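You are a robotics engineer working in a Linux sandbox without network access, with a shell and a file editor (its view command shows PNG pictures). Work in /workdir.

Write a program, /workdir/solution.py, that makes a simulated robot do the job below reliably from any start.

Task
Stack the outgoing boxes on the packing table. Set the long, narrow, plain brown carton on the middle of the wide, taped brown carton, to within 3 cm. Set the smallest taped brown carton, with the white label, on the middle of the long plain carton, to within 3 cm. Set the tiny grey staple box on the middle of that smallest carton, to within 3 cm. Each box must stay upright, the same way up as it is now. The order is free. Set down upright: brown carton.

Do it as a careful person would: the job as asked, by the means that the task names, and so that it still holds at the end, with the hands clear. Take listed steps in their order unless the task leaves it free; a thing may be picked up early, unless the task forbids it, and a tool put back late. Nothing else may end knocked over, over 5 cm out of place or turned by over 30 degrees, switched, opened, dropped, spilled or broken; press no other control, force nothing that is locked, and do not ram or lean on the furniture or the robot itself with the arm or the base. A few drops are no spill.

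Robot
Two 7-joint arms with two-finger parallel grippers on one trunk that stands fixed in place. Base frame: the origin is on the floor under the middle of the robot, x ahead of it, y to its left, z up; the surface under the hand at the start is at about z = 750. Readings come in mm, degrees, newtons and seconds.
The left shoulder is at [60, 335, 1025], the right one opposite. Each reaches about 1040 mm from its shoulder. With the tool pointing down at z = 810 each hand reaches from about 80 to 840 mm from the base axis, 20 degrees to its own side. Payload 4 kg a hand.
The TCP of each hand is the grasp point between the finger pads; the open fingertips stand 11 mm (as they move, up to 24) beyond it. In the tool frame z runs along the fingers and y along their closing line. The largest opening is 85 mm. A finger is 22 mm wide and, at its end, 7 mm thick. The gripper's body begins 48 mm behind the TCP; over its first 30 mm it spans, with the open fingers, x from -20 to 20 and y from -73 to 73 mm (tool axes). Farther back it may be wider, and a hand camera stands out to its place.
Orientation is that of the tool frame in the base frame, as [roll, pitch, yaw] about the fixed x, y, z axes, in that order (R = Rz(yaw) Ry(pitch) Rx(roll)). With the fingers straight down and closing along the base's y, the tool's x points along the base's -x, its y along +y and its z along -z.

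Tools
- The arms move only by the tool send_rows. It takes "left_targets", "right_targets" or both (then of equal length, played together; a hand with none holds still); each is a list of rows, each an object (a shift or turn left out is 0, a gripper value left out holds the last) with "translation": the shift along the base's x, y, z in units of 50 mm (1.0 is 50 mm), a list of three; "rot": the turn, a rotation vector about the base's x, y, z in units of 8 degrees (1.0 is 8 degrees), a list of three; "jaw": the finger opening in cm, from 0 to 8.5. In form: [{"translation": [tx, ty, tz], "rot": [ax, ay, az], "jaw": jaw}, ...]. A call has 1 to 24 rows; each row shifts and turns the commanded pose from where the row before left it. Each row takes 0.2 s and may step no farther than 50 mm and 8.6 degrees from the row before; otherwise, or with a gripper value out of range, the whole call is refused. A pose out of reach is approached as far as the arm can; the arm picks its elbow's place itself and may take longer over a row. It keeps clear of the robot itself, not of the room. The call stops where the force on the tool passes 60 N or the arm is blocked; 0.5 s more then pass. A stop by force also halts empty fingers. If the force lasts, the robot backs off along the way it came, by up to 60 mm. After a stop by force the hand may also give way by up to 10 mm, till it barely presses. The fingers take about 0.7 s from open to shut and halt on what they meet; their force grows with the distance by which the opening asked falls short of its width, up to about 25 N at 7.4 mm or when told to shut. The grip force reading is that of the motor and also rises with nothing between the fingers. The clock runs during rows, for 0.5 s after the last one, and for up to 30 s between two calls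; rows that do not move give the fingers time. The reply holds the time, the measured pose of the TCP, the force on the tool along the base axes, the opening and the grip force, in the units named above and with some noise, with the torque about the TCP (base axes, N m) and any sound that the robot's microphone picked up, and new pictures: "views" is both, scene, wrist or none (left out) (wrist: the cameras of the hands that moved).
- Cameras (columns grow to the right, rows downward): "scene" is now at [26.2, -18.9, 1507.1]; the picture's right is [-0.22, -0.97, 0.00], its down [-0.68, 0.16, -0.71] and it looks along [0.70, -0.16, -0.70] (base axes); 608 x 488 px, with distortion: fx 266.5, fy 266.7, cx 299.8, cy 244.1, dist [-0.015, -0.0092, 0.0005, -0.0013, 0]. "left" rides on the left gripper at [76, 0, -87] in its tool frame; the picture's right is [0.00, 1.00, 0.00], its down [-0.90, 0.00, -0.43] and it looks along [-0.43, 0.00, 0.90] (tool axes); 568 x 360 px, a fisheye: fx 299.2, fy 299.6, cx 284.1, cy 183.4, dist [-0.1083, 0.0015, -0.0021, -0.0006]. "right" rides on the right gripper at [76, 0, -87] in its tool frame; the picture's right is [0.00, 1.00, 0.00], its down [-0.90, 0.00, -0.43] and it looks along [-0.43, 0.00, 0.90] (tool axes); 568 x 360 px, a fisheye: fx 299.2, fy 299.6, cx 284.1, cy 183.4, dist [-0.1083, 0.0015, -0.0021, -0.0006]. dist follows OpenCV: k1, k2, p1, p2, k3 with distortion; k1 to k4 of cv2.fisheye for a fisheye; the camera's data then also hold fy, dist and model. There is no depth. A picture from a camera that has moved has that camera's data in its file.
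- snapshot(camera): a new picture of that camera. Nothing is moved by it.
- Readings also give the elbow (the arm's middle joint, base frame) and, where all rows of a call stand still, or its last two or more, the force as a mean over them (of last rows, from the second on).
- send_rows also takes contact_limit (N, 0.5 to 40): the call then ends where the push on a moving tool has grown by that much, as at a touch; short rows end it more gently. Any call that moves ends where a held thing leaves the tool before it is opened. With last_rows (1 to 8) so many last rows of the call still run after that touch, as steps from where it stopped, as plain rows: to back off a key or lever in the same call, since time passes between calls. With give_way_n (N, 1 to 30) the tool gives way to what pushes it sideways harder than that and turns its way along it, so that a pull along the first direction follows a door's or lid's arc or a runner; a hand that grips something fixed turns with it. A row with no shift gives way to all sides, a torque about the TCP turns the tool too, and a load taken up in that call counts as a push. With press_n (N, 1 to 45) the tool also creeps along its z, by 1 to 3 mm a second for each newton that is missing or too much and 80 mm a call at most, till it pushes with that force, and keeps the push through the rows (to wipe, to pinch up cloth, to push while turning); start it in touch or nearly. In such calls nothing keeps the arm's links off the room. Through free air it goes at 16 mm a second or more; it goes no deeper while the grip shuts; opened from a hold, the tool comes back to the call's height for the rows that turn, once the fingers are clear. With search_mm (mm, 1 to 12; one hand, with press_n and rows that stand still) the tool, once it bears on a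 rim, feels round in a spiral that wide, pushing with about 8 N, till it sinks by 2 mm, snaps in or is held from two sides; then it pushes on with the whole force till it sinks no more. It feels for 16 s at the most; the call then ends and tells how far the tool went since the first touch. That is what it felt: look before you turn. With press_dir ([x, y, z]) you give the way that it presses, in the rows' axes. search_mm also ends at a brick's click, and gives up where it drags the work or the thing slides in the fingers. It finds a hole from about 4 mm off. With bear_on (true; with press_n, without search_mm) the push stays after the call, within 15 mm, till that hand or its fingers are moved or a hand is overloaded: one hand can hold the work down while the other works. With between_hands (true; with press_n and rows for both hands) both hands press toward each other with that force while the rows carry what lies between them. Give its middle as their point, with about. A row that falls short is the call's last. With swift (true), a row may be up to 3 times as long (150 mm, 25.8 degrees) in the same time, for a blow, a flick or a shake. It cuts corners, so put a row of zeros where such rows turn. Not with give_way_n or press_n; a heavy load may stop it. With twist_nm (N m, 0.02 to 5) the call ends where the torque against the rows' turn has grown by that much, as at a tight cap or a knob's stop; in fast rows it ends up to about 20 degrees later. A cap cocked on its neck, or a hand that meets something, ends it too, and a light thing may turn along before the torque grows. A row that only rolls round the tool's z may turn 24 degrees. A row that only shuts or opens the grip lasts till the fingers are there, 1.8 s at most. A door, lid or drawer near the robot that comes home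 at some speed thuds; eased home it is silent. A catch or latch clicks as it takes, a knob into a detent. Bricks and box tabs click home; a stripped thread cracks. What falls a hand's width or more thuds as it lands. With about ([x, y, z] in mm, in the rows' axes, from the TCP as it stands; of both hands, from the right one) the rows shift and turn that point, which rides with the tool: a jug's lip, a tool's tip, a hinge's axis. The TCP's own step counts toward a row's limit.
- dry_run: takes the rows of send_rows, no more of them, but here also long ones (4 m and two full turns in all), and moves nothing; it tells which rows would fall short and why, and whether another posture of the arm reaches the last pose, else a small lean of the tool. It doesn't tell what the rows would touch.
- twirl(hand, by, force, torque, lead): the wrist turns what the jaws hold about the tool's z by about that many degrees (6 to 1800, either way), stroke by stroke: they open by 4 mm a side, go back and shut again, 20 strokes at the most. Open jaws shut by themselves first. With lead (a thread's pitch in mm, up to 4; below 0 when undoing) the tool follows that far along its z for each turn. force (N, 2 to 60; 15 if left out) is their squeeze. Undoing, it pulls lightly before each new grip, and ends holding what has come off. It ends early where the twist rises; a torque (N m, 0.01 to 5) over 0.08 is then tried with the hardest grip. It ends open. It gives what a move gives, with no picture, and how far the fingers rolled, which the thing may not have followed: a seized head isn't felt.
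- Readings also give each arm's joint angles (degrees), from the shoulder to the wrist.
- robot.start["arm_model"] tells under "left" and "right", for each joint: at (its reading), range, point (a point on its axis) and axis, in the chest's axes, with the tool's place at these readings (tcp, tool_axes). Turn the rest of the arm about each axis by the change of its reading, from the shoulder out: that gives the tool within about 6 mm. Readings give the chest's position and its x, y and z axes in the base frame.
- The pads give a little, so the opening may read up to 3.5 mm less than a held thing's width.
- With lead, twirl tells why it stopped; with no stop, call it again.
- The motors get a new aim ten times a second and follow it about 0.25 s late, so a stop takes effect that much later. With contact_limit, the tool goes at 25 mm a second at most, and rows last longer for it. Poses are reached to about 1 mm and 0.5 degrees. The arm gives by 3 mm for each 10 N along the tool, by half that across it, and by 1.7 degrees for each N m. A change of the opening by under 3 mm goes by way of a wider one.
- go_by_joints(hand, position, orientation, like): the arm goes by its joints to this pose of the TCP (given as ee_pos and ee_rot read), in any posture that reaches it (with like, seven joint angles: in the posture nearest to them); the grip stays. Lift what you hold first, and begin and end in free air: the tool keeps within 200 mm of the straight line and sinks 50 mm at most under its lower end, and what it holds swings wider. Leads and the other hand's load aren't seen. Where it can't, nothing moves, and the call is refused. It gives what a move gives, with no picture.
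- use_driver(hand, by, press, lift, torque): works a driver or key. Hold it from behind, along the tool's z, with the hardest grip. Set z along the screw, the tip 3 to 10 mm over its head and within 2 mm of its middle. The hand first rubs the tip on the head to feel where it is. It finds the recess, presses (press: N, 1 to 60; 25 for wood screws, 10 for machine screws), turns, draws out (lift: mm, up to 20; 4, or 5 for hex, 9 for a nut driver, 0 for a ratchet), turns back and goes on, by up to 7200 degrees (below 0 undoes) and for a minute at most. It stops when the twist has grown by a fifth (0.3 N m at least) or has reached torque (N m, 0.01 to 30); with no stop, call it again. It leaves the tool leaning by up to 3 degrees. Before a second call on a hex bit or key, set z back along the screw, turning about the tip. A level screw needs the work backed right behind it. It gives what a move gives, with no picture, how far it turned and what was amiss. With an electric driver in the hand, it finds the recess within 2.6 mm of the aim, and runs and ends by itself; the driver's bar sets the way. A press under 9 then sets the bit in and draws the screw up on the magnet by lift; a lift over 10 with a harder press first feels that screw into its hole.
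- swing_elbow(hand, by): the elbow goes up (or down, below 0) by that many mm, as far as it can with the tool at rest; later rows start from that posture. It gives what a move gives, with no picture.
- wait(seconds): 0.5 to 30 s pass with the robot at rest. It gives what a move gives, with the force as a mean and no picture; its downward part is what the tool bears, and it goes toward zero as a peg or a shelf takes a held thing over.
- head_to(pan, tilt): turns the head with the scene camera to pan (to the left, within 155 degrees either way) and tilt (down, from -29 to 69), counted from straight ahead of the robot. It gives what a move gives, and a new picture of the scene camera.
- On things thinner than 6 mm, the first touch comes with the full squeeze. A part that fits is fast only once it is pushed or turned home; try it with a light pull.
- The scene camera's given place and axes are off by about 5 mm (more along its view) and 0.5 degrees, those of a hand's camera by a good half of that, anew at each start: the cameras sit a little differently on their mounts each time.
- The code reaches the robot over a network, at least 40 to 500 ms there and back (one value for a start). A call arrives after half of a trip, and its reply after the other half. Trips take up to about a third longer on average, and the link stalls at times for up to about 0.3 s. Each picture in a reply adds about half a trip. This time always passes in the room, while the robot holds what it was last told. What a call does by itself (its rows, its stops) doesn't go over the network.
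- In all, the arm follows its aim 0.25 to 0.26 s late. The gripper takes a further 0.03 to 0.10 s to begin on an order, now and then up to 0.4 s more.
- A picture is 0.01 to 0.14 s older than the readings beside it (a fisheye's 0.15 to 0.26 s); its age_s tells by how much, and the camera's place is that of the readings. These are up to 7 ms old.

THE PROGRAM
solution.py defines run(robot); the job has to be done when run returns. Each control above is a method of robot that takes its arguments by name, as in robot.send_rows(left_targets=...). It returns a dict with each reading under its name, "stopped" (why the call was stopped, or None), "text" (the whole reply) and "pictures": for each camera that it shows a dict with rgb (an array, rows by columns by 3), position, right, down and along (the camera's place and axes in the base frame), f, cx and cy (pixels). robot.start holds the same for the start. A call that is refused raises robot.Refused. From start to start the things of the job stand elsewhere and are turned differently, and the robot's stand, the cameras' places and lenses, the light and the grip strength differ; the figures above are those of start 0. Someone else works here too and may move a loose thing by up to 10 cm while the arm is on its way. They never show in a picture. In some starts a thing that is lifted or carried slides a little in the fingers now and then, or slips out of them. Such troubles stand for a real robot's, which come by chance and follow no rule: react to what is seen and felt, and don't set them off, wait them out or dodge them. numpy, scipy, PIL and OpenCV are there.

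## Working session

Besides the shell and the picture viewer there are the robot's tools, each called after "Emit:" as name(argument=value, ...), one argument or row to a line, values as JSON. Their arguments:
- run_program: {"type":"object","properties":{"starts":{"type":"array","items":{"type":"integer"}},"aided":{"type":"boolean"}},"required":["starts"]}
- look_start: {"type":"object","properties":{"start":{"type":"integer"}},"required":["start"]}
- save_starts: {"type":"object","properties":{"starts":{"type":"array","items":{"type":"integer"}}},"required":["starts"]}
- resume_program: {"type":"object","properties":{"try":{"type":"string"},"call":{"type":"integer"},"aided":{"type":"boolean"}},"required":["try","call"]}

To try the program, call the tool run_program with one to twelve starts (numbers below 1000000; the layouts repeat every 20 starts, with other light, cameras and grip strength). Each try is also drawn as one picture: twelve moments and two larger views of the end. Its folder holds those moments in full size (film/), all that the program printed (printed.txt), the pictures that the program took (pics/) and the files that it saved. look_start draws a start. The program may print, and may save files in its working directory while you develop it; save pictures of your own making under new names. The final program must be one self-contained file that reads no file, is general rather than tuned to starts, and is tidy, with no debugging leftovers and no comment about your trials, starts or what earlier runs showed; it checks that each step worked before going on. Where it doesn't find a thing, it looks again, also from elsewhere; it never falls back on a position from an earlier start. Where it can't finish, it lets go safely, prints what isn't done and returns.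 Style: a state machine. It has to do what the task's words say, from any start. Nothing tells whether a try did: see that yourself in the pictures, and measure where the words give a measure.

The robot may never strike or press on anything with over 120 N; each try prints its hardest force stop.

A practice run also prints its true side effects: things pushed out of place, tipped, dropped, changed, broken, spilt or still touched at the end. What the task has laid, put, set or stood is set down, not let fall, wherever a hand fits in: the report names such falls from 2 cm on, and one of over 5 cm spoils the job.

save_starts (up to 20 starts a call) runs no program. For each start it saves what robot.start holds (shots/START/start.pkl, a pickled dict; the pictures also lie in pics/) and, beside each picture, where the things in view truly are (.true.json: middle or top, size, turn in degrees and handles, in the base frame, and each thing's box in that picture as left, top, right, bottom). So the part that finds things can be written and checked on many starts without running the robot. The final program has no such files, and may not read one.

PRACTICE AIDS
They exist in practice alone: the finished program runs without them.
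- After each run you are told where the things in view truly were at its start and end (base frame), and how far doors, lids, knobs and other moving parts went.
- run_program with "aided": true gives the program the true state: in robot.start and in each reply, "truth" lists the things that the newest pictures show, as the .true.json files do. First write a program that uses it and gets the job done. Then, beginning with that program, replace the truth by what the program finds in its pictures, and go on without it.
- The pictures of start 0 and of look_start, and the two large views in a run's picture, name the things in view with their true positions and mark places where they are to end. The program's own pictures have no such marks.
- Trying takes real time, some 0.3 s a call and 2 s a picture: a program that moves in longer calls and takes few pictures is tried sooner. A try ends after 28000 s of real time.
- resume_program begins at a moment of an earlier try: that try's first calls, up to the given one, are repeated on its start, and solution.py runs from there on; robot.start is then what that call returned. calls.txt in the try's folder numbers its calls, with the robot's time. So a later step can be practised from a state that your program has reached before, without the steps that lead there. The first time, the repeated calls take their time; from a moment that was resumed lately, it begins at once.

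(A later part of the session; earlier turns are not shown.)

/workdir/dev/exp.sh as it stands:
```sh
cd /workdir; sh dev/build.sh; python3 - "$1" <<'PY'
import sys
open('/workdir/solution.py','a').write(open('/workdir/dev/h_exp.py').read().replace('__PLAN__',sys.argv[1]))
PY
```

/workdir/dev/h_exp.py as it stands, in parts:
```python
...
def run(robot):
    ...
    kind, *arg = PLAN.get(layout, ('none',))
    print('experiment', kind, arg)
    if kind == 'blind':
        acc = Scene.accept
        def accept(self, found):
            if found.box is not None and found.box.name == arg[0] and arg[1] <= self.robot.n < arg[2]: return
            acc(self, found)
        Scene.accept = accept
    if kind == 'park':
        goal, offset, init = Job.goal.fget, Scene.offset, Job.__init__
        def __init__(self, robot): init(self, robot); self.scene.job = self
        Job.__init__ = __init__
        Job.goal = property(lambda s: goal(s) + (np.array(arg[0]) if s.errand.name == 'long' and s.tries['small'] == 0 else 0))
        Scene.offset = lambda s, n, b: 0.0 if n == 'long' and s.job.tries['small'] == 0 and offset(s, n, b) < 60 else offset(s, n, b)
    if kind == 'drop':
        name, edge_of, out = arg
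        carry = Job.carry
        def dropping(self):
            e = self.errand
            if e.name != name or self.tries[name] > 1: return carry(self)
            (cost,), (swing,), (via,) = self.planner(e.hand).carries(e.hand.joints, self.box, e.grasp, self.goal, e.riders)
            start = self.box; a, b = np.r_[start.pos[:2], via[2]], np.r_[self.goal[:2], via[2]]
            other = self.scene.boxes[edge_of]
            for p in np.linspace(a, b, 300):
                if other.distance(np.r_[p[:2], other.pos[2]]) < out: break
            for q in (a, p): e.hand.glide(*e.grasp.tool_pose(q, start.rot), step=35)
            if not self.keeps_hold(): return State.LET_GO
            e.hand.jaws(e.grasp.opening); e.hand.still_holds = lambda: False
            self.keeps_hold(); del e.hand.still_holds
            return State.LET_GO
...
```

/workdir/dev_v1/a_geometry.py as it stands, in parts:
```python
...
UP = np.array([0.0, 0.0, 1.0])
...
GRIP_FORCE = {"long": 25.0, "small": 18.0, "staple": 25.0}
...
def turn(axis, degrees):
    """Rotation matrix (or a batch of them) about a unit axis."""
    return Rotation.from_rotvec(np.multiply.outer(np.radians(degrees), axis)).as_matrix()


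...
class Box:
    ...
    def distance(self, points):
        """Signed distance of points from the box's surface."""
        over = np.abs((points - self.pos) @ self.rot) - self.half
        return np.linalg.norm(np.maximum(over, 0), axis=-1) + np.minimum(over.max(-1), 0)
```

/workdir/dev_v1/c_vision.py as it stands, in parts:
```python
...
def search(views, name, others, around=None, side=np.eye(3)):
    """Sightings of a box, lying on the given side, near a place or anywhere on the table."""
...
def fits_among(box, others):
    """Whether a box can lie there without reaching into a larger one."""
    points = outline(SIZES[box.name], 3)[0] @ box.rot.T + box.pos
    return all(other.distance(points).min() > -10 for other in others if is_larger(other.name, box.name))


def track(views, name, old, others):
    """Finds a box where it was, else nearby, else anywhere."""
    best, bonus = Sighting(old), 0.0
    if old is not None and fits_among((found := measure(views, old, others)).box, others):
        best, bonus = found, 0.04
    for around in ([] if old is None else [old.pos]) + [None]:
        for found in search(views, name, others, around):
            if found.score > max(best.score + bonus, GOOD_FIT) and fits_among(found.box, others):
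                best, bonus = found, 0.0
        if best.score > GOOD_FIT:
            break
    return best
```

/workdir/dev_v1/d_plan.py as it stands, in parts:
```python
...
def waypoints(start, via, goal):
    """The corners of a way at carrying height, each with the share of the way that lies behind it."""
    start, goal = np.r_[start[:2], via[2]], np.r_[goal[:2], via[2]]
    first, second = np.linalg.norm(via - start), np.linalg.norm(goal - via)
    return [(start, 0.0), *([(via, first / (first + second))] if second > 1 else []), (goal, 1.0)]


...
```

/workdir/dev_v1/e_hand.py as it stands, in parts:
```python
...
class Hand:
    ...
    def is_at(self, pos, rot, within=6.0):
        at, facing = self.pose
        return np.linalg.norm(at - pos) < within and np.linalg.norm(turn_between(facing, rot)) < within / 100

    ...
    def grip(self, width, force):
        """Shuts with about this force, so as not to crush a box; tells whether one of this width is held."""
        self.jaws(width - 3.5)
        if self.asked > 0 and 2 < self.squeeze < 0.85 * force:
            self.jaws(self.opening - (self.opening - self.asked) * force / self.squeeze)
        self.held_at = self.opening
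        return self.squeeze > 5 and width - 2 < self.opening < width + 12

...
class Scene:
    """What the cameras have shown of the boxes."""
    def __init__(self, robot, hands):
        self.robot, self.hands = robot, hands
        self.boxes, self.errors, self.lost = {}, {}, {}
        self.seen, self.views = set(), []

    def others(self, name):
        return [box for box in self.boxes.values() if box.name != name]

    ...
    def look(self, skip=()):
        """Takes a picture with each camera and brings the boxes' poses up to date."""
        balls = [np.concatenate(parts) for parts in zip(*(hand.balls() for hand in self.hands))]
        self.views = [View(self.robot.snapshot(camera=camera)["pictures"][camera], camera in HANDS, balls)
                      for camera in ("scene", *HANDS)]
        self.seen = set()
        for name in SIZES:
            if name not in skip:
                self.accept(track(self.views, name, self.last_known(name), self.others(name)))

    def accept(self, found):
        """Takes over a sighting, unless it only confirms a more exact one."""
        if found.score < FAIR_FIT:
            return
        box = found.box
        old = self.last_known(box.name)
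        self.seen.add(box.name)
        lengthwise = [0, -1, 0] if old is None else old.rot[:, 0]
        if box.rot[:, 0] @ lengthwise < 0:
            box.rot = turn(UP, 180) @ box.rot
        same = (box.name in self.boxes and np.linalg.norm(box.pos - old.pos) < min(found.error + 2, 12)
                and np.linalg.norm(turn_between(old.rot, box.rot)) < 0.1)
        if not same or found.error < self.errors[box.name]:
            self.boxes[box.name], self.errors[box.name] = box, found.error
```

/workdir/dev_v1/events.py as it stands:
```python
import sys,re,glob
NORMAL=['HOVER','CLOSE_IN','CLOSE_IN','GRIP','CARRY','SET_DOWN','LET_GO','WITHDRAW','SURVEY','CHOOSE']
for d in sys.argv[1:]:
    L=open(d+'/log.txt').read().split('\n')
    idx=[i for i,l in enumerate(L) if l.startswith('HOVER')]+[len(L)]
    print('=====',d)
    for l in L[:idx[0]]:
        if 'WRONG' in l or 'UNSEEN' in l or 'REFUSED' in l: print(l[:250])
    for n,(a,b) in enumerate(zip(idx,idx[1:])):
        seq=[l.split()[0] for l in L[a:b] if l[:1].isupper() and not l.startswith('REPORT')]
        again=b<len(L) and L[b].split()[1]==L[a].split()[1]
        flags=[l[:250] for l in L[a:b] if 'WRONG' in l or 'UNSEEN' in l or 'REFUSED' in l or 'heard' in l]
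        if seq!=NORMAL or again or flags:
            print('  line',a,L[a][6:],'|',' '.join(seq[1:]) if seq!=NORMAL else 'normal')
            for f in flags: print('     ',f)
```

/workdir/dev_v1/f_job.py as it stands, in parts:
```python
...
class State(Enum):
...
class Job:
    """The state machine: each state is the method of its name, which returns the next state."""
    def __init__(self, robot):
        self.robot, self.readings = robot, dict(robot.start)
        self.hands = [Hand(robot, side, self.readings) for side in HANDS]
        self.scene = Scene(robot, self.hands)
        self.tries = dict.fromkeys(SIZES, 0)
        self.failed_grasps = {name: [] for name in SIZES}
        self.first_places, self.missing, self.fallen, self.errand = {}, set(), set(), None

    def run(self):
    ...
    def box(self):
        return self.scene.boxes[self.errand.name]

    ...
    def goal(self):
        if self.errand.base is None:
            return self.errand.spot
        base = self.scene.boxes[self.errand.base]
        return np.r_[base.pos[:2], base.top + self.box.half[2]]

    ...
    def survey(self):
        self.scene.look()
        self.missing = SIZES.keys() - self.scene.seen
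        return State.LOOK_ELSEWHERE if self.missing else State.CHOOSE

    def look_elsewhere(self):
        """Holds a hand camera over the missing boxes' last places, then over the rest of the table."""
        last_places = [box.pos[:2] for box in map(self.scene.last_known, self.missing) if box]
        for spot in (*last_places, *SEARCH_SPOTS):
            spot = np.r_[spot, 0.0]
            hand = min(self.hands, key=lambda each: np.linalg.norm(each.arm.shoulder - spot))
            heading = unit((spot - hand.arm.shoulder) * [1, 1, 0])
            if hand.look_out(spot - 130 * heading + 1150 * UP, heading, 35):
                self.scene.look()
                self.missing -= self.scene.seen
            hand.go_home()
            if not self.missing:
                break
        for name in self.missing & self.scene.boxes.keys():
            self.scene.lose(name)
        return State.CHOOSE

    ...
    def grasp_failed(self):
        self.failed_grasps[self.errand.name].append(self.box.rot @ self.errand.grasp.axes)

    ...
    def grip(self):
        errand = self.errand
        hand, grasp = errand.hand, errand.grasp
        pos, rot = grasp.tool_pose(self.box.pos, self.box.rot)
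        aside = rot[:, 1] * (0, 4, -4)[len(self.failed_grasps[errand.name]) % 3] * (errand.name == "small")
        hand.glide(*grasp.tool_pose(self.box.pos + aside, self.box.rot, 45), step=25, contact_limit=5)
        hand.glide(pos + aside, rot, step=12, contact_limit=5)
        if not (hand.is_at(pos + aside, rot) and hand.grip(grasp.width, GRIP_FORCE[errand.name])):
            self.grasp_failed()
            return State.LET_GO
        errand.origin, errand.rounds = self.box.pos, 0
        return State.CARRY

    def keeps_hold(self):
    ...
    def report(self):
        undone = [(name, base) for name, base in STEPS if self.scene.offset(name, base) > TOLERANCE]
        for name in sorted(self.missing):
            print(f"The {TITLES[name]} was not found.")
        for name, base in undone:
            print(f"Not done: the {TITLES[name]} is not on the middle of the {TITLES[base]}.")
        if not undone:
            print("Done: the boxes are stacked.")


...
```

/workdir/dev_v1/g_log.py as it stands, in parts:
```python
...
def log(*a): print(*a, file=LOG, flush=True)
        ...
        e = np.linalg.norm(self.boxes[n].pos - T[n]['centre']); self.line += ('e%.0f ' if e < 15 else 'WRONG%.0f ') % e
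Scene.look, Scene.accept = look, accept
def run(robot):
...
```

View /workdir/pics/w.png

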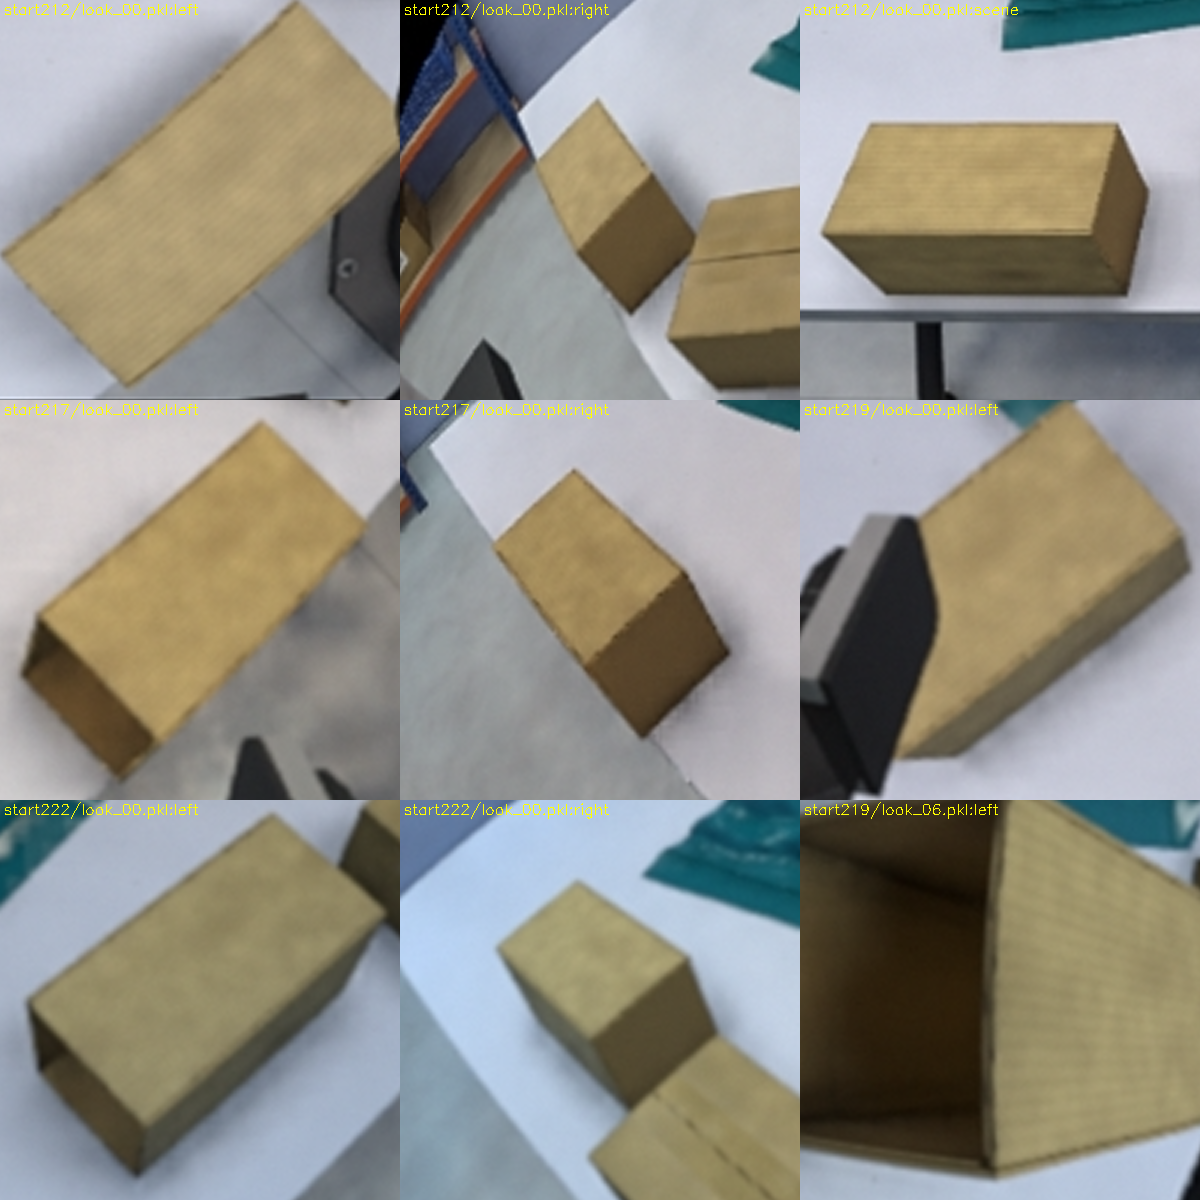

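```bash
cd /workdir; python3 - <<'EOF'
def edit(p,*pairs):
    s=open(p).read()
    for a,b in pairs:
        assert s.count(a)==1,(p,a,s.count(a)); s=s.replace(a,b)
    open(p,'w').write(s)
edit('dev/c_vision.py',
('''def track(views, name, old, others):''','''def score_on_side(views, box, others):
    """The best score of a box near its place when it is taken to lie on a side or stand on an end."""
    return max((found.score for axis in np.eye(3)[:2]
                for found in search(views, box.name, others, box.pos, turn(axis, 90))
                if fits_among(found.box, others)), default=0.0)


def track(views, name, old, others):'''))
edit('dev/e_hand.py',
("self.seen, self.views = set(), []","self.seen, self.views = {}, []"),
("        self.seen = set()\n","        self.seen = {}\n"),
("        self.seen.add(box.name)\n        lengthwise = [0, -1, 0] if old is None else old.rot[:, 0]\n",
 "        self.seen[box.name] = found.score\n        lengthwise = box.pos * [0, -1, 0] if old is None else old.rot[:, 0]\n"),
('''    def accept(self, found):
        """Takes over a sighting, unless it only confirms a more exact one."""
''','''    def seen_upright(self):
        """The boxes that the last look has shown, but for those that have the look of being tipped over."""
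        return {name for name, score in self.seen.items()
                if score_on_side(self.views, self.boxes[name], self.others(name)) < score + 0.045}

    def accept(self, found):
        """Takes over a sighting, unless it only confirms a more exact one.

        A box keeps the sense of its length. At first the long carton's outer end is taken for the open one.
        """
'''))
edit('dev/f_job.py',
("SIZES.keys() - self.scene.seen\n","SIZES.keys() - self.scene.seen_upright()\n"),
("self.missing -= self.scene.seen\n","self.missing -= self.scene.seen_upright()\n"),
("was not found.","was not found standing upright."),
("        self.first_places, self.missing, self.fallen, self.errand = {}, set(), set(), None\n",
 "        self.first_places, self.missing, self.fallen = {}, set(), set()\n        self.blocked_entries, self.errand = 0, None\n"),
('''        if not (hand.is_at(pos + aside, rot) and hand.grip(grasp.width, GRIP_FORCE[errand.name])):
            self.grasp_failed()
            return State.LET_GO
        errand.origin, errand.rounds = self.box.pos, 0
        return State.CARRY
''','''        entered = hand.is_at(pos + aside, rot)
        if entered and hand.grip(grasp.width, GRIP_FORCE[errand.name]):
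            errand.origin, errand.rounds = self.box.pos, 0
            return State.CARRY
        self.grasp_failed()
        if errand.name == "long" and not entered:
            self.note_blocked_entry()
        return State.LET_GO

    def note_blocked_entry(self):
        """An end of the long carton that has twice kept the finger out is the closed one."""
        self.blocked_entries += 1
        if self.blocked_entries % 2 == 0:
            self.box.rot = turn(UP, 180) @ self.box.rot
'''))
edit('dev/h_exp.py',
("    if kind == 'park':","""    if kind == 'flip':
        ch = Job.choose
        def choose(self):
            if self.tries['staple'] == 1 and self.tries['long'] == 0:
                b = self.scene.boxes['long']; b.rot = turn(UP, 180) @ b.rot
            return ch(self)
        Job.choose = choose
    if kind == 'park':"""),
("np.r_[self.goal[:2], via[2]]\n","np.r_[self.goal[:2], via[2]]; route = [q for q, _ in waypoints(a, via, b)]\n"),
("""            for p in np.linspace(a, b, 300):
                if other.distance(np.r_[p[:2], other.pos[2]]) < out: break
            for q in (a, p):""","""            for p in np.linspace(route[-2], b, 300):
                if other.distance(np.r_[p[:2], other.pos[2]]) < out: break
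            for q in (*route[:-1], p):"""))
edit('dev/g_log.py',("Scene.look, Scene.accept = look, accept","""_up = Scene.seen_upright
def seen_upright(self):
    t0 = time.process_time(); up = _up(self)
    log('   upright cpu %.1f' % (time.process_time() - t0), *['TIPPED ' + n for n in self.seen if n not in up]); return up
Scene.look, Scene.accept, Scene.seen_upright = look, accept, seen_upright"""))
edit('dev/events.py',("if 'WRONG' in l or 'UNSEEN' in l or 'REFUSED' in l: print","if 'WRONG' in l or 'UNSEEN' in l or 'REFUSED' in l or 'TIPPED' in l: print"),("or 'heard' in l]","or 'heard' in l or 'TIPPED' in l]"))
EOF
sh dev/exp.sh "{0:('drop','small','long',400),1:('drop','small','long',400),2:('drop','small','long',400),3:('drop','small','long',400),4:('drop','small','long',400),5:('drop','small','long',400),10:('flip',),19:('flip',),9:('drop','small','long',35),12:('drop','staple','small',7),13:('drop','staple','small',10),7:('drop','staple','small',5)}"
```

```text
1154 solution.py
```

Emit:
run_program(
  starts=[0,1,2,3,4,5,10,19,9,12,13,7],
  aided=true,
)

```text
start 0: the program ran to its end; ended at 339 s after 126 calls; force stops 0; side effects: none; picture: runs/015_start0/film.png
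truly, at the start (base frame, mm): open carton middle [441.0, 166.0, 807.0], turned -90.0 degrees; labelled carton middle [581.0, -61.0, 797.0], turned 99.0 degrees; labelled carton middle [445.0, -218.0, 780.0], turned -90.0 degrees; staple box middle [814.0, -188.0, 759.0], turned 177.0 degrees; marker pen middle [660.0, -350.0, 759.0], turned -70.0 degrees
truly, at the end (base frame, mm): open carton middle [587.0, -59.0, 902.0], turned -90.0 degrees; labelled carton middle [581.0, -61.0, 797.0], turned 99.0 degrees; labelled carton middle [588.0, -56.0, 989.0], turned -90.0 degrees; staple box middle [589.0, -59.0, 1028.0], turned 162.0 degrees
truly, parts that move: tape roll turns from 0 (shut) to 360 (open) degrees: 0 at the start, 0 to 0 on the way, 0 at the end
experiment drop ['small', 'long', 400]
Done: the boxes are stacked.
stapleR longL smallR smallR ['3', '1', '3']

start 1: the program ran to its end; ended at 295 s after 125 calls; force stops 0; side effects: none; picture: runs/015_start1/film.png
truly, at the start (base frame, mm): open carton middle [549.0, 206.0, 807.0], turned -90.0 degrees; labelled carton middle [532.0, -36.0, 797.0], turned 18.0 degrees; labelled carton middle [495.0, -280.0, 780.0], turned -90.0 degrees; staple box middle [776.0, -83.0, 759.0], turned -15.0 degrees; marker pen middle [660.0, -300.0, 759.0], turned -70.0 degrees
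truly, at the end (base frame, mm): open carton middle [532.0, -34.0, 902.0], turned -90.0 degrees; labelled carton middle [532.0, -36.0, 797.0], turned 18.0 degrees; labelled carton middle [530.0, -30.0, 989.0], turned -90.0 degrees; staple box middle [530.0, -26.0, 1028.0], turned -14.0 degrees
experiment drop ['small', 'long', 400]
Done: the boxes are stacked.
stapleR longL smallR smallR ['3', '3', '3']

start 2: the program ran to its end; ended at 326 s after 126 calls; force stops 0; side effects: none; picture: runs/015_start2/film.png
truly, at the start (base frame, mm): open carton middle [566.0, 186.0, 807.0], turned -90.0 degrees; labelled carton middle [524.0, -81.0, 797.0], turned 90.0 degrees; labelled carton middle [491.0, -269.0, 780.0], turned -90.0 degrees; staple box middle [852.0, -52.0, 759.0], turned 154.0 degrees
truly, at the end (base frame, mm): open carton middle [528.0, -78.0, 902.0], turned -90.0 degrees; labelled carton middle [524.0, -81.0, 797.0], turned 90.0 degrees; labelled carton middle [527.0, -81.0, 989.0], turned -93.0 degrees; staple box middle [528.0, -80.0, 1028.0], turned 150.0 degrees
experiment drop ['small', 'long', 400]
Done: the boxes are stacked.
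stapleL longL smallR smallR ['2', '3', '4']

start 3: the program ran to its end; ended at 457 s after 180 calls; force stops 0; side effects: none; picture: runs/015_start3/film.png
truly, at the start (base frame, mm): open carton middle [470.0, 221.0, 807.0], turned -90.0 degrees; labelled carton middle [540.0, 1.0, 797.0], turned -21.0 degrees; labelled carton middle [434.0, -286.0, 780.0], turned -90.0 degrees; staple box middle [800.0, 41.0, 759.0], turned 42.0 degrees
truly, at the end (base frame, mm): open carton middle [543.0, 6.0, 902.0], turned -109.0 degrees; labelled carton middle [540.0, 1.0, 797.0], turned -21.0 degrees; labelled carton middle [550.0, -11.0, 989.0], turned -90.0 degrees; staple box middle [550.0, -12.0, 1028.0], turned 73.0 degrees
experiment drop ['small', 'long', 400]
Done: the boxes are stacked.
stapleR longL longL smallR stapleR smallR ['2', '8', '16']

start 4: the program ran to its end; ended at 330 s after 126 calls; force stops 0; side effects: none; picture: runs/015_start4/film.png
truly, at the start (base frame, mm): open carton middle [568.0, 292.0, 807.0], turned -90.0 degrees; labelled carton middle [561.0, -116.0, 797.0], turned 92.0 degrees; labelled carton middle [435.0, -342.0, 780.0], turned -90.0 degrees; staple box middle [854.0, -70.0, 759.0], turned 85.0 degrees
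truly, at the end (base frame, mm): open carton middle [561.0, -115.0, 902.0], turned -90.0 degrees; labelled carton middle [561.0, -116.0, 797.0], turned 92.0 degrees; labelled carton middle [560.0, -114.0, 989.0], turned -90.0 degrees; staple box middle [561.0, -113.0, 1028.0], turned 26.0 degrees
experiment drop ['small', 'long', 400]
Done: the boxes are stacked.
stapleR longL smallR smallR ['2', '3', '2']

start 5: the program ran to its end; ended at 453 s after 180 calls; force stops 0; side effects: none; picture: runs/015_start5/film.png
truly, at the start (base frame, mm): open carton middle [386.0, 258.0, 807.0], turned -90.0 degrees; labelled carton middle [512.0, -27.0, 797.0], turned -15.0 degrees; labelled carton middle [426.0, -252.0, 780.0], turned -90.0 degrees; staple box middle [789.0, -28.0, 759.0], turned 115.0 degrees; marker pen middle [660.0, -300.0, 759.0], turned -70.0 degrees
truly, at the end (base frame, mm): open carton middle [515.0, -24.0, 902.0], turned -90.0 degrees; labelled carton middle [512.0, -27.0, 797.0], turned -15.0 degrees; labelled carton middle [519.0, -27.0, 989.0], turned -90.0 degrees; staple box middle [520.0, -27.0, 1028.0], turned 149.0 degrees
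experiment drop ['small', 'long', 400]
Done: the boxes are stacked.
stapleR longL longL smallR stapleR smallR ['4', '4', '8']

start 10: the program ran to its end; ended at 1449 s after 536 calls; force stops 0; side effects: order was dropped, not set down; labelled carton was let fall 13 cm into its place; picture: runs/015_start10/film.png
truly, at the start (base frame, mm): open carton middle [512.0, 433.0, 807.0], turned -90.0 degrees; labelled carton middle [543.0, -20.0, 797.0], turned 18.0 degrees; labelled carton middle [513.0, -211.0, 780.0], turned -90.0 degrees; staple box middle [712.0, 45.0, 759.0], turned -166.0 degrees
truly, at the end (base frame, mm): open carton middle [521.0, 800.0, 807.0], turned -90.0 degrees; labelled carton middle [543.0, -20.0, 797.0], turned 18.0 degrees; labelled carton middle [513.0, -206.0, 780.0], turned -29.0 degrees; staple box middle [510.0, -202.0, 819.0], turned -103.0 degrees
experiment flip []
Not done: the long carton is not on the middle of the wide carton.
Not done: the small carton is not on the middle of the long carton.
stapleR longR longL longR longL longL longL longL longL longL smallL smallL smallL smallL smallL smallL smallL smallL smallL ['6', 'inf', 'inf']

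start 19: the program ran to its end; ended at 1565 s after 581 calls; force stops 0; side effects: labelled carton was let fall 4 cm into its place; picture: runs/015_start19/film.png
truly, at the start (base frame, mm): open carton middle [571.0, 451.0, 807.0], turned -90.0 degrees; labelled carton middle [609.0, -8.0, 797.0], turned 171.0 degrees; labelled carton middle [464.0, -243.0, 780.0], turned -90.0 degrees; staple box middle [785.0, -91.0, 759.0], turned -31.0 degrees
truly, at the end (base frame, mm): open carton middle [595.0, 746.0, 807.0], turned -90.0 degrees; labelled carton middle [609.0, -8.0, 797.0], turned 171.0 degrees; labelled carton middle [463.0, -242.0, 780.0], turned -15.0 degrees; staple box middle [457.0, -241.0, 819.0], turned 60.0 degrees
experiment flip []
Not done: the long carton is not on the middle of the wide carton.
Not done: the small carton is not on the middle of the long carton.
stapleR stapleR stapleR longR longR longR longL longL longL longL elsewhere longL elsewhere longL smallL smallL smallL smallL smallL smallL smallL smallL smallL ['8', 'inf', 'inf']

start 9: the program ran to its end; ended at 1976 s after 569 calls; force stops 0; side effects: staple box tipped; order tipped; order was dropped, not set down; labelled carton was let fall 25 cm into its place; picture: runs/015_start9/film.png
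truly, at the start (base frame, mm): open carton middle [484.0, 321.0, 807.0], turned -90.0 degrees; labelled carton middle [538.0, 57.0, 797.0], turned 91.0 degrees; labelled carton middle [510.0, -272.0, 780.0], turned -90.0 degrees; staple box middle [663.0, 10.0, 759.0], turned -21.0 degrees; marker pen middle [660.0, -350.0, 759.0], turned -70.0 degrees
truly, at the end (base frame, mm): open carton middle [540.0, 58.0, 902.0], turned -90.0 degrees; labelled carton middle [538.0, 57.0, 797.0], turned 91.0 degrees; labelled carton middle [668.0, -93.0, 785.0], turned -176.0 degrees; staple box middle [581.0, -257.0, 770.0], turned -154.0 degrees
experiment drop ['small', 'long', 35]
The staple box was not found standing upright.
Not done: the staple box is not on the middle of the small carton.
Not done: the small carton is not on the middle of the long carton.
stapleR longL smallR elsewhere smallR elsewhere smallR elsewhere smallR elsewhere smallR elsewhere smallR elsewhere smallR elsewhere smallR elsewhere smallR elsewhere ['inf', '1', 'inf']

start 12: the program ran to its end; ended at 333 s after 125 calls; force stops 0; side effects: none; picture: runs/015_start12/film.png
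truly, at the start (base frame, mm): open carton middle [397.0, 346.0, 807.0], turned -90.0 degrees; labelled carton middle [485.0, 60.0, 797.0], turned 132.0 degrees; labelled carton middle [430.0, -166.0, 780.0], turned -90.0 degrees; staple box middle [713.0, 55.0, 759.0], turned -72.0 degrees
truly, at the end (base frame, mm): open carton middle [489.0, 67.0, 902.0], turned -90.0 degrees; labelled carton middle [485.0, 60.0, 797.0], turned 132.0 degrees; labelled carton middle [489.0, 66.0, 989.0], turned -90.0 degrees; staple box middle [488.0, 67.0, 1028.0], turned -83.0 degrees
experiment drop ['staple', 'small', 7]
Done: the boxes are stacked.
stapleL stapleR longL smallR ['2', '7', '3']

start 13: the program ran to its end; ended at 314 s after 126 calls; force stops 0; side effects: none; picture: runs/015_start13/film.png
truly, at the start (base frame, mm): open carton middle [557.0, 382.0, 807.0], turned -90.0 degrees; labelled carton middle [633.0, -54.0, 797.0], turned 177.0 degrees; labelled carton middle [440.0, -146.0, 780.0], turned -90.0 degrees; staple box middle [735.0, 92.0, 759.0], turned 54.0 degrees
truly, at the end (base frame, mm): open carton middle [630.0, -58.0, 902.0], turned -90.0 degrees; labelled carton middle [633.0, -54.0, 797.0], turned 177.0 degrees; labelled carton middle [633.0, -58.0, 989.0], turned -105.0 degrees; staple box middle [631.0, -63.0, 1028.0], turned 37.0 degrees
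experiment drop ['staple', 'small', 10]
Done: the boxes are stacked.
stapleL stapleL longL smallR ['6', '7', '2']

start 7: the program ran to its end; ended at 387 s after 126 calls; force stops 0; side effects: staple box tipped; picture: runs/015_start7/film.png
truly, at the start (base frame, mm): open carton middle [453.0, 359.0, 807.0], turned -90.0 degrees; labelled carton middle [551.0, 10.0, 797.0], turned 82.0 degrees; labelled carton middle [480.0, -187.0, 780.0], turned -90.0 degrees; staple box middle [734.0, -35.0, 759.0], turned 111.0 degrees
truly, at the end (base frame, mm): open carton middle [549.0, 17.0, 902.0], turned -89.0 degrees; labelled carton middle [551.0, 10.0, 797.0], turned 82.0 degrees; labelled carton middle [553.0, 17.0, 989.0], turned -90.0 degrees; staple box middle [549.0, 21.0, 1028.0], turned 50.0 degrees
experiment drop ['staple', 'small', 5]
Done: the boxes are stacked.
stapleL stapleR longL smallR ['5', '7', '1']
```

```bash
cd /workdir; awk '/^HOVER/{n++} n==2' runs/015_start10/log.txt | sed 's/| wi [^|]*//; s/| sm .*//' | cut -c1-150 | head -22; echo ....; awk '/^HOVER small/{n++} n>=1' runs/015_start10/log.txt | sed 's/| wi [^|]*//; s/| st .*//' | cut -c1-170 | head -64
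```

```text
HOVER long long->wide right pointing [0.5, 0.87, 0.0] closing [0.0, 0.0, -1.0]
   126.3 go_b r [465.9, 266.9, 973.7] [0.3, 0.5, 0.3] 62.1 0.2  
   127.5 send r [466.2, 266.8, 973.7] [0.2, 0.6, 1.3] 42.0 0.1  
CLOSE_IN long 
   look 06 | lo [512. 435. 807.] y90 q0.66 s5 e2 
   139.2 send r [464.9, 266.2, 862.7] [-0.3, -0.1, 0.5] 42.0 0.1  
CLOSE_IN long 
   look 07 | lo [512. 435. 807.] y90 q0.68 s6 e2 
   147.1 send r [465.0, 266.1, 862.7] [-0.6, 0.6, 0.9] 42.0 0.1  
GRIP long 
   149.8 send r [489.7, 309.5, 861.9] [-0.1, 0.6, 0.4] 42.0 0.1  
      true long [513. 437. 807. -90.   0.]
   152.6 send r [512.4, 348.5, 861.5] [0.5, 0.1, 0.6] 42.0 0.1  
      true long [521. 476. 807. -90.   0.]
   154.0 send r [512.3, 348.5, 861.4] [-0.7, -1.1, 0.2] 0.2 25.4  
LET_GO long 
   155.3 send r [512.3, 348.5, 861.4] [-0.2, -0.1, -0.1] 42.3 0.0  
   157.5 send r [464.8, 265.9, 860.4] [0.0, -0.3, -0.3] 42.3 0.0  
   look 08 | lo [523. 481. 807.] y90 q0.66 s7 e4 
WITHDRAW long 
   164.7 send r [464.9, 266.9, 975.0] [-0.1, 0.4, 0.8] 42.3 0.1  
   174.4 go_b r [440.4, -390.4, 1200.3] [-1.0, 0.2, 0.4] 42.3 0.1  
....
HOVER small small->long left pointing [0.0, -0.26, -0.97] closing [-1.0, -0.0, 0.0]
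   730.0 go_b l [511.9, -176.3, 973.4] [0.3, -0.4, 0.9] 42.6 0.1  
   731.4 send l [512.0, -176.0, 973.8] [-1.0, 0.0, -0.3] 85.1 0.1  
CLOSE_IN small 
   look 42 | lo [522. 806. 807.] y88 q0.58 s26 e3 | sm [ 514. -212.  780.] y90 q0.58 s4 e2 
   741.4 send l [514.4, -193.6, 860.2] [0.3, 0.2, -0.8] 85.1 0.0  
CLOSE_IN small 
   look 43 | lo [527. 809. 807.] y88 q0.46 s53 e12 | sm [ 514. -212.  780.] y90 q0.61 s4 e1 
   747.9 send l [514.6, -193.4, 860.5] [-0.4, 0.1, 0.5] 85.1 0.1  
GRIP small 
   749.7 send l [513.9, -199.4, 835.0] [-0.3, 0.0, 0.5] 85.1 0.0  
   752.4 send l [514.1, -212.1, 792.1] [-0.1, -0.4, -0.4] 85.1 0.0  
   754.1 send l [514.1, -212.2, 792.5] [0.2, -0.8, 0.6] 69.5 11.9  
   755.1 send l [514.1, -212.1, 792.6] [0.2, 0.0, 0.8] 68.8 18.8  
CARRY small 
   757.5 send l [514.3, -212.9, 951.3] [0.2, 0.2, -0.8] 68.8 18.5  
      true small [ 514. -212.  938.  -90.    0.]
      true staple [ 514. -210.  977. -166.    0.]
   761.8 send l [522.0, 298.2, 949.4] [0.2, -0.4, -1.8] 68.8 18.0  
      true small [522. 299. 928. -53.   3.]
      true staple [ 519.  302.  967. -128.    3.]
   766.0 send l [526.6, 807.7, 949.0] [0.6, -0.2, -1.8] 68.8 18.0  
      true small [526. 808. 927. -15.   3.]
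      true staple [522. 809. 966. -91.   3.]
   look 44 | lo [522. 801. 807.] y88 q0.61 s11 e2  cpu 2.2
SET_DOWN small 
   771.0 send l [521.5, 799.3, 949.0] [-0.9, -0.3, -1.3] 68.8 18.9  
      true small [521. 800. 927. -15.   3.]
      true staple [517. 800. 966. -91.   3.]
   774.0 send l [521.4, 800.5, 918.5] [-0.3, -0.1, -1.6] 68.8 18.2 stopped in row 12 (left hand): the force on the tool changed by as much as was asked; the commanded pos
      true small [521. 801. 897. -15.   3.]
      true staple [517. 801. 935. -91.   3.]
   775.5 send l [521.0, 800.3, 917.4] [-0.6, 0.5, -1.4] 68.8 18.5 stopped in row 3 (left hand): the force on the tool changed by as much as was asked; the commanded pose 
LET_GO small 
   776.6 send l [521.2, 800.0, 918.2] [-0.4, 0.1, -0.5] 85.2 0.1  
      true small [521. 800. 894. -15.   0.]
      true staple [519. 800. 933. -91.   0.]
   778.6 send l [504.0, 805.2, 985.6] [-0.2, -0.1, -0.2] 85.2 0.2  
   look 45 | lo [523. 800. 807.] y89 q0.62 s8 e2 | sm [524. 799. 894.] y164 q0.55 s4 e3 
WITHDRAW small 
   783.6 send l [493.9, 808.0, 1052.0] [-0.2, 0.1, -0.8] 85.2 0.0  
   787.3 go_b l [440.2, 389.7, 1200.1] [0.0, 0.0, -0.3] 85.2 0.0  
SURVEY small 
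   look 46 | lo [519. 809. 807.] y89 q0.57 s28 e2 | sm [516. 789. 894.] y168 q0.41 s34 e12 
   upright cpu 3.0
CHOOSE small 
HOVER small small->None left pointing [0.25, -0.05, -0.97] closing [-0.2, -0.98, 0.0]
   800.5 go_b l [488.8, 795.2, 1052.1] [-0.7, 0.8, 0.1] 85.2 0.0  
   801.4 send l [488.9, 794.9, 1052.6] [0.0, 0.5, 0.3] 85.2 0.0  
CLOSE_IN small 
   look 47 | lo [523. 801. 807.] y89 q0.58 s7 e2 | sm [523. 799. 894.] y164 q0.52 s4 e2 
   808.8 send l [505.7, 804.8, 973.4] [0.1, 0.5, -0.9] 85.2 0.0  
CLOSE_IN small 
   look 48 | lo [522. 800. 807.] y89 q0.62 s8 e2 | sm [523. 799. 894.] y165 q0.58 s4 e2 
   813.5 send l [505.6, 804.8, 973.8] [0.4, 0.6, -1.1] 85.2 0.0  
GRIP small 
   815.3 send l [511.9, 803.1, 949.1] [-0.8, -0.1, 0.5] 85.2 0.0  
   818.0 send l [522.6, 799.2, 906.8] [0.7, 0.0, 1.3] 85.2 0.0  
   819.6 send l [522.6, 799.4, 907.0] [1.1, 1.0, 0.0] 69.3 12.5  
   821.1 send l [522.5, 799.5, 907.0] [0.5, 0.3, 2.3] 68.7 18.7  
CARRY small 
   822.9 send l [524.3, 798.9, 951.1] [0.2, -0.7, -2.7] 68.7 18.4  
      true small [523. 799. 933. -16.   2.]
      true staple [520. 800. 972. -91.   2.]
```

```bash
cd /workdir; for s in 10 19; do echo == $s; awk '/^HOVER small/{n++} n>=2' runs/015_start$s/log.txt | grep -v "true staple\| look \|upright" | awk '/^CARRY/{p=1} /^WITHDRAW/{p=0} p' | cut -c1-110 | grep -B7 -A4 "^LET_GO" | grep -v "^--" | awk '{print}' | grep -n "true small\|LET_GO\|heard" | cut -c1-100 | head -40; done
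```

```text
== 10
3:      true small [ 513. -208.  850.  -30.    2.]
5:      true small [ 514. -209.  784.  -30.    4.]
7:      true small [ 513. -209.  784.  -30.    1.]
8:LET_GO small 
10:      true small [ 513. -209.  780.  -30.    0.]
14:      true small [ 514. -198.  780.  -29.    0.]
15:LET_GO small 
21:      true small [521. 801. 931. -14.   2.]
25:      true small [521. 801. 895. -14.   1.]
27:LET_GO small 
34:      true small [ 513. -207.  842.  -29.    4.]
36:      true small [ 513. -208.  784.  -29.    2.]
38:      true small [ 513. -207.  781.  -29.    1.]
39:LET_GO small 
44:      true small [516. 300. 936. -29.   0.]
46:      true small [521. 802. 936. -29.   0.]
50:      true small [522. 802. 894. -29.   0.]
51:LET_GO small 
56:      true small [ 513. -205.  936.  -29.    0.]
60:      true small [ 513. -206.  852.  -29.    0.]
62:      true small [ 514. -206.  780.  -29.    0.]
63:LET_GO small 
68:      true small [520. 799. 926. -29.   4.]
73:      true small [521. 800. 897. -29.   3.]
75:LET_GO small 
77:      true small [522. 799. 894. -30.   0.]
82:      true small [ 514. -206.  836.  -29.   10.]
84:      true small [ 512. -205.  789.  -29.    7.]
86:      true small [ 512. -206.  786.  -30.    4.]
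87:LET_GO small 
89:      true small [ 513. -206.  780.  -29.    0.]
== 19
4:      true small [ 463. -243.  843.  -30.    5.]
6:      true small [ 462. -242.  785.  -30.    4.]
8:LET_GO small 
10:      true small [ 463. -242.  780.  -30.    0.]
13:      true small [590. 754. 933. -15.   3.]
16:      true small [596. 764. 932. -15.   3.]
18:      true small [596. 765. 897. -15.   2.]
20:LET_GO small 
22:      true small [596. 764. 894. -15.   0.]
28:      true small [ 462. -245.  849.  -16.    2.]
30:      true small [ 462. -245.  782.  -16.    1.]
32:LET_GO small 
37:      true small [529. 250. 939. -15.   0.]
39:      true small [597. 746. 938. -15.   0.]
43:      true small [597. 747. 894. -15.   0.]
44:LET_GO small 
52:      true small [ 462. -243.  843.  -16.    5.]
54:      true small [ 463. -243.  785.  -16.    5.]
56:LET_GO small 
58:      true small [ 462. -244.  780.  -16.    0.]
62:LET_GO small 
67:      true small [530. 252. 938. -14.   0.]
69:      true small [596. 747. 938. -14.   0.]
73:      true small [597. 747. 894. -14.   0.]
74:LET_GO small 
82:      true small [ 463. -243.  839.  -15.    2.]
84:      true small [ 464. -243.  782.  -15.    2.]
86:LET_GO small 
```

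```bash
cd /workdir; awk '/^HOVER small/{n++} n==3' runs/015_start10/log.txt | grep -v "true staple\|upright" | sed 's/| wi [^|]*//' | awk '/^GRIP/{p=1} p' | cut -c1-200 | head -24;  awk '/^HOVER small/{n++} n==8' runs/015_start10/log.txt | grep -v "true staple\|upright" | sed 's/| wi [^|]*//' | awk '/^GRIP/{p=1} p' | cut -c1-200 | head -28; echo; awk '/^HOVER small/{n++} n==7' runs/015_start19/log.txt | grep -v "true staple\|upright" | sed 's/| wi [^|]*//' | awk '/^GRIP/{p=1} p' | cut -c1-200 | head -12
```

```text
GRIP small 
   911.4 send l [505.7, -203.2, 835.8] [-0.2, -0.7, 0.0] 85.2 0.0  
   914.1 send l [514.5, -209.8, 792.0] [-0.1, -1.0, 0.3] 85.2 0.1  
   915.3 send l [514.6, -209.7, 792.3] [0.6, 0.1, 1.5] 69.0 13.4  
   916.2 send l [514.6, -209.8, 792.4] [-0.6, -0.1, 1.7] 68.6 16.5  
CARRY small 
   919.7 send l [515.0, -209.3, 950.3] [1.1, 0.2, -0.1] 66.0 0.0 stopped in row 7 (left hand): the held thing left the tool; the commanded pose is now the measured one heard: thud
      true small [ 514. -198.  780.  -29.    0.]
LET_GO small 
   920.8 send l [515.0, -209.3, 950.4] [0.2, -0.8, -0.1] 85.3 0.1  
   922.8 send l [498.9, -199.8, 1018.5] [-0.1, 0.1, -0.7] 85.3 0.0  
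   look 54 | lo [528. 810. 807.] y89 q0.46 s53 e2 | sm [ 516. -198.  780.] y151 q0.60 s4 e2 | st [ 515. -192.  819.] y-102 q0.54 s6 e3  cpu 2.9
WITHDRAW small 
   928.0 send l [499.2, -199.5, 1018.7] [-0.2, 0.7, 0.5] 85.3 0.1  
   934.7 go_b l [439.9, 390.6, 1199.9] [-0.1, 0.1, -0.6] 85.3 0.1  
SURVEY small 
   look 55 | lo [519. 806. 807.] y89 q0.60 s21 e2 | sm [ 516. -197.  780.] y150 q0.58 s8 e2 | st [ 516. -194.  819.] y-102 q0.52 s6 e3  cpu 3.3
CHOOSE small 
GRIP small 
   1335.6 send l [508.4, -202.4, 835.5] [-0.3, 0.2, -0.2] 85.4 0.1  
   1338.3 send l [515.2, -206.1, 792.3] [0.1, -0.5, -0.1] 85.4 0.1  
   1340.0 send l [515.3, -206.2, 792.8] [-0.9, 0.1, 0.3] 69.2 11.8  
   1340.9 send l [515.4, -206.3, 792.9] [-0.7, 0.3, 2.1] 68.8 18.5  
CARRY small 
   1343.2 send l [516.0, -207.0, 951.6] [0.2, -0.3, -1.8] 68.8 18.5  
      true small [ 515. -206.  933.  -29.    2.]
   1347.4 send l [519.8, 296.1, 950.4] [-0.7, 0.1, -2.1] 68.8 18.6  
      true small [518. 297. 932. -29.   2.]
   1351.8 send l [521.1, 798.5, 950.3] [-0.1, -0.1, -2.1] 68.8 18.7  
      true small [520. 799. 926. -29.   4.]
   look 78 | lo [522. 799. 807.] y89 q0.62 s9 e2  cpu 1.7
SET_DOWN small 
   1356.2 send l [522.2, 798.3, 950.2] [1.1, -0.4, -1.0] 68.8 19.2  
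   1359.2 send l [522.1, 799.5, 920.3] [0.1, 0.0, 0.3] 68.8 18.6 stopped in row 11 (left hand): the force on the tool changed by as much as was asked; the commanded pose now l 
      true long [521. 801. 807. -90.   1.]
      true small [521. 800. 897. -29.   3.]
   1360.7 send l [522.1, 798.6, 919.7] [0.2, 0.1, -0.7] 68.8 19.0 stopped in row 4 (left hand): the force on the tool changed by as much as was asked; the commanded pose now li 
LET_GO small 
   1361.8 send l [522.0, 798.6, 920.5] [0.8, 0.4, 0.4] 85.3 0.1  
      true small [522. 799. 894. -30.   0.]
   1363.8 send l [510.1, 805.0, 989.2] [-0.2, 0.7, -0.1] 85.3 0.1  
   look 79 | lo [523. 800. 807.] y90 q0.64 s6 e2 | sm [524. 799. 894.] y151 q0.54 s4 e2 | st [523. 803. 933.] y-102 q0.59 s4 e2  cpu 1.7
WITHDRAW small 
   1368.2 send l [505.0, 807.4, 1052.6] [-0.2, -1.1, 0.2] 85.3 0.0  
   1372.8 go_b l [439.5, 389.5, 1199.9] [0.7, 0.1, -0.7] 85.3 0.1  
SURVEY small 

GRIP small 
   1390.7 send l [452.8, -241.1, 835.1] [-0.6, 0.6, -0.1] 84.7 0.1  
   1393.2 send l [463.5, -244.4, 793.1] [-0.3, 0.2, 0.7] 84.7 0.1  
   1394.7 send l [463.5, -244.3, 793.1] [0.2, 1.0, 0.9] 69.2 7.4  
   1396.2 send l [463.5, -244.3, 793.3] [-1.0, 0.3, 2.1] 68.7 16.9  
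CARRY small 
   1398.4 send l [463.2, -244.7, 946.4] [-0.5, -0.2, 0.9] 63.1 0.0 stopped in row 7 (left hand): the held thing left the tool; the commanded pose is now the measured one 
LET_GO small 
   1399.6 send l [463.2, -244.8, 946.6] [0.4, -0.2, 0.2] 85.3 0.1  
   1401.3 send l [444.2, -240.0, 1013.8] [-0.5, 0.0, 0.8] 85.3 0.0  
   look 82 | lo [598. 756. 807.] y89 q0.59 s19 e3 | sm [ 468. -242.  780.] y166 q0.54 s5 e4 | st [ 460. -242.  819.] y-119 q0.58 s5 e2  cpu 2.3
WITHDRAW small 
```

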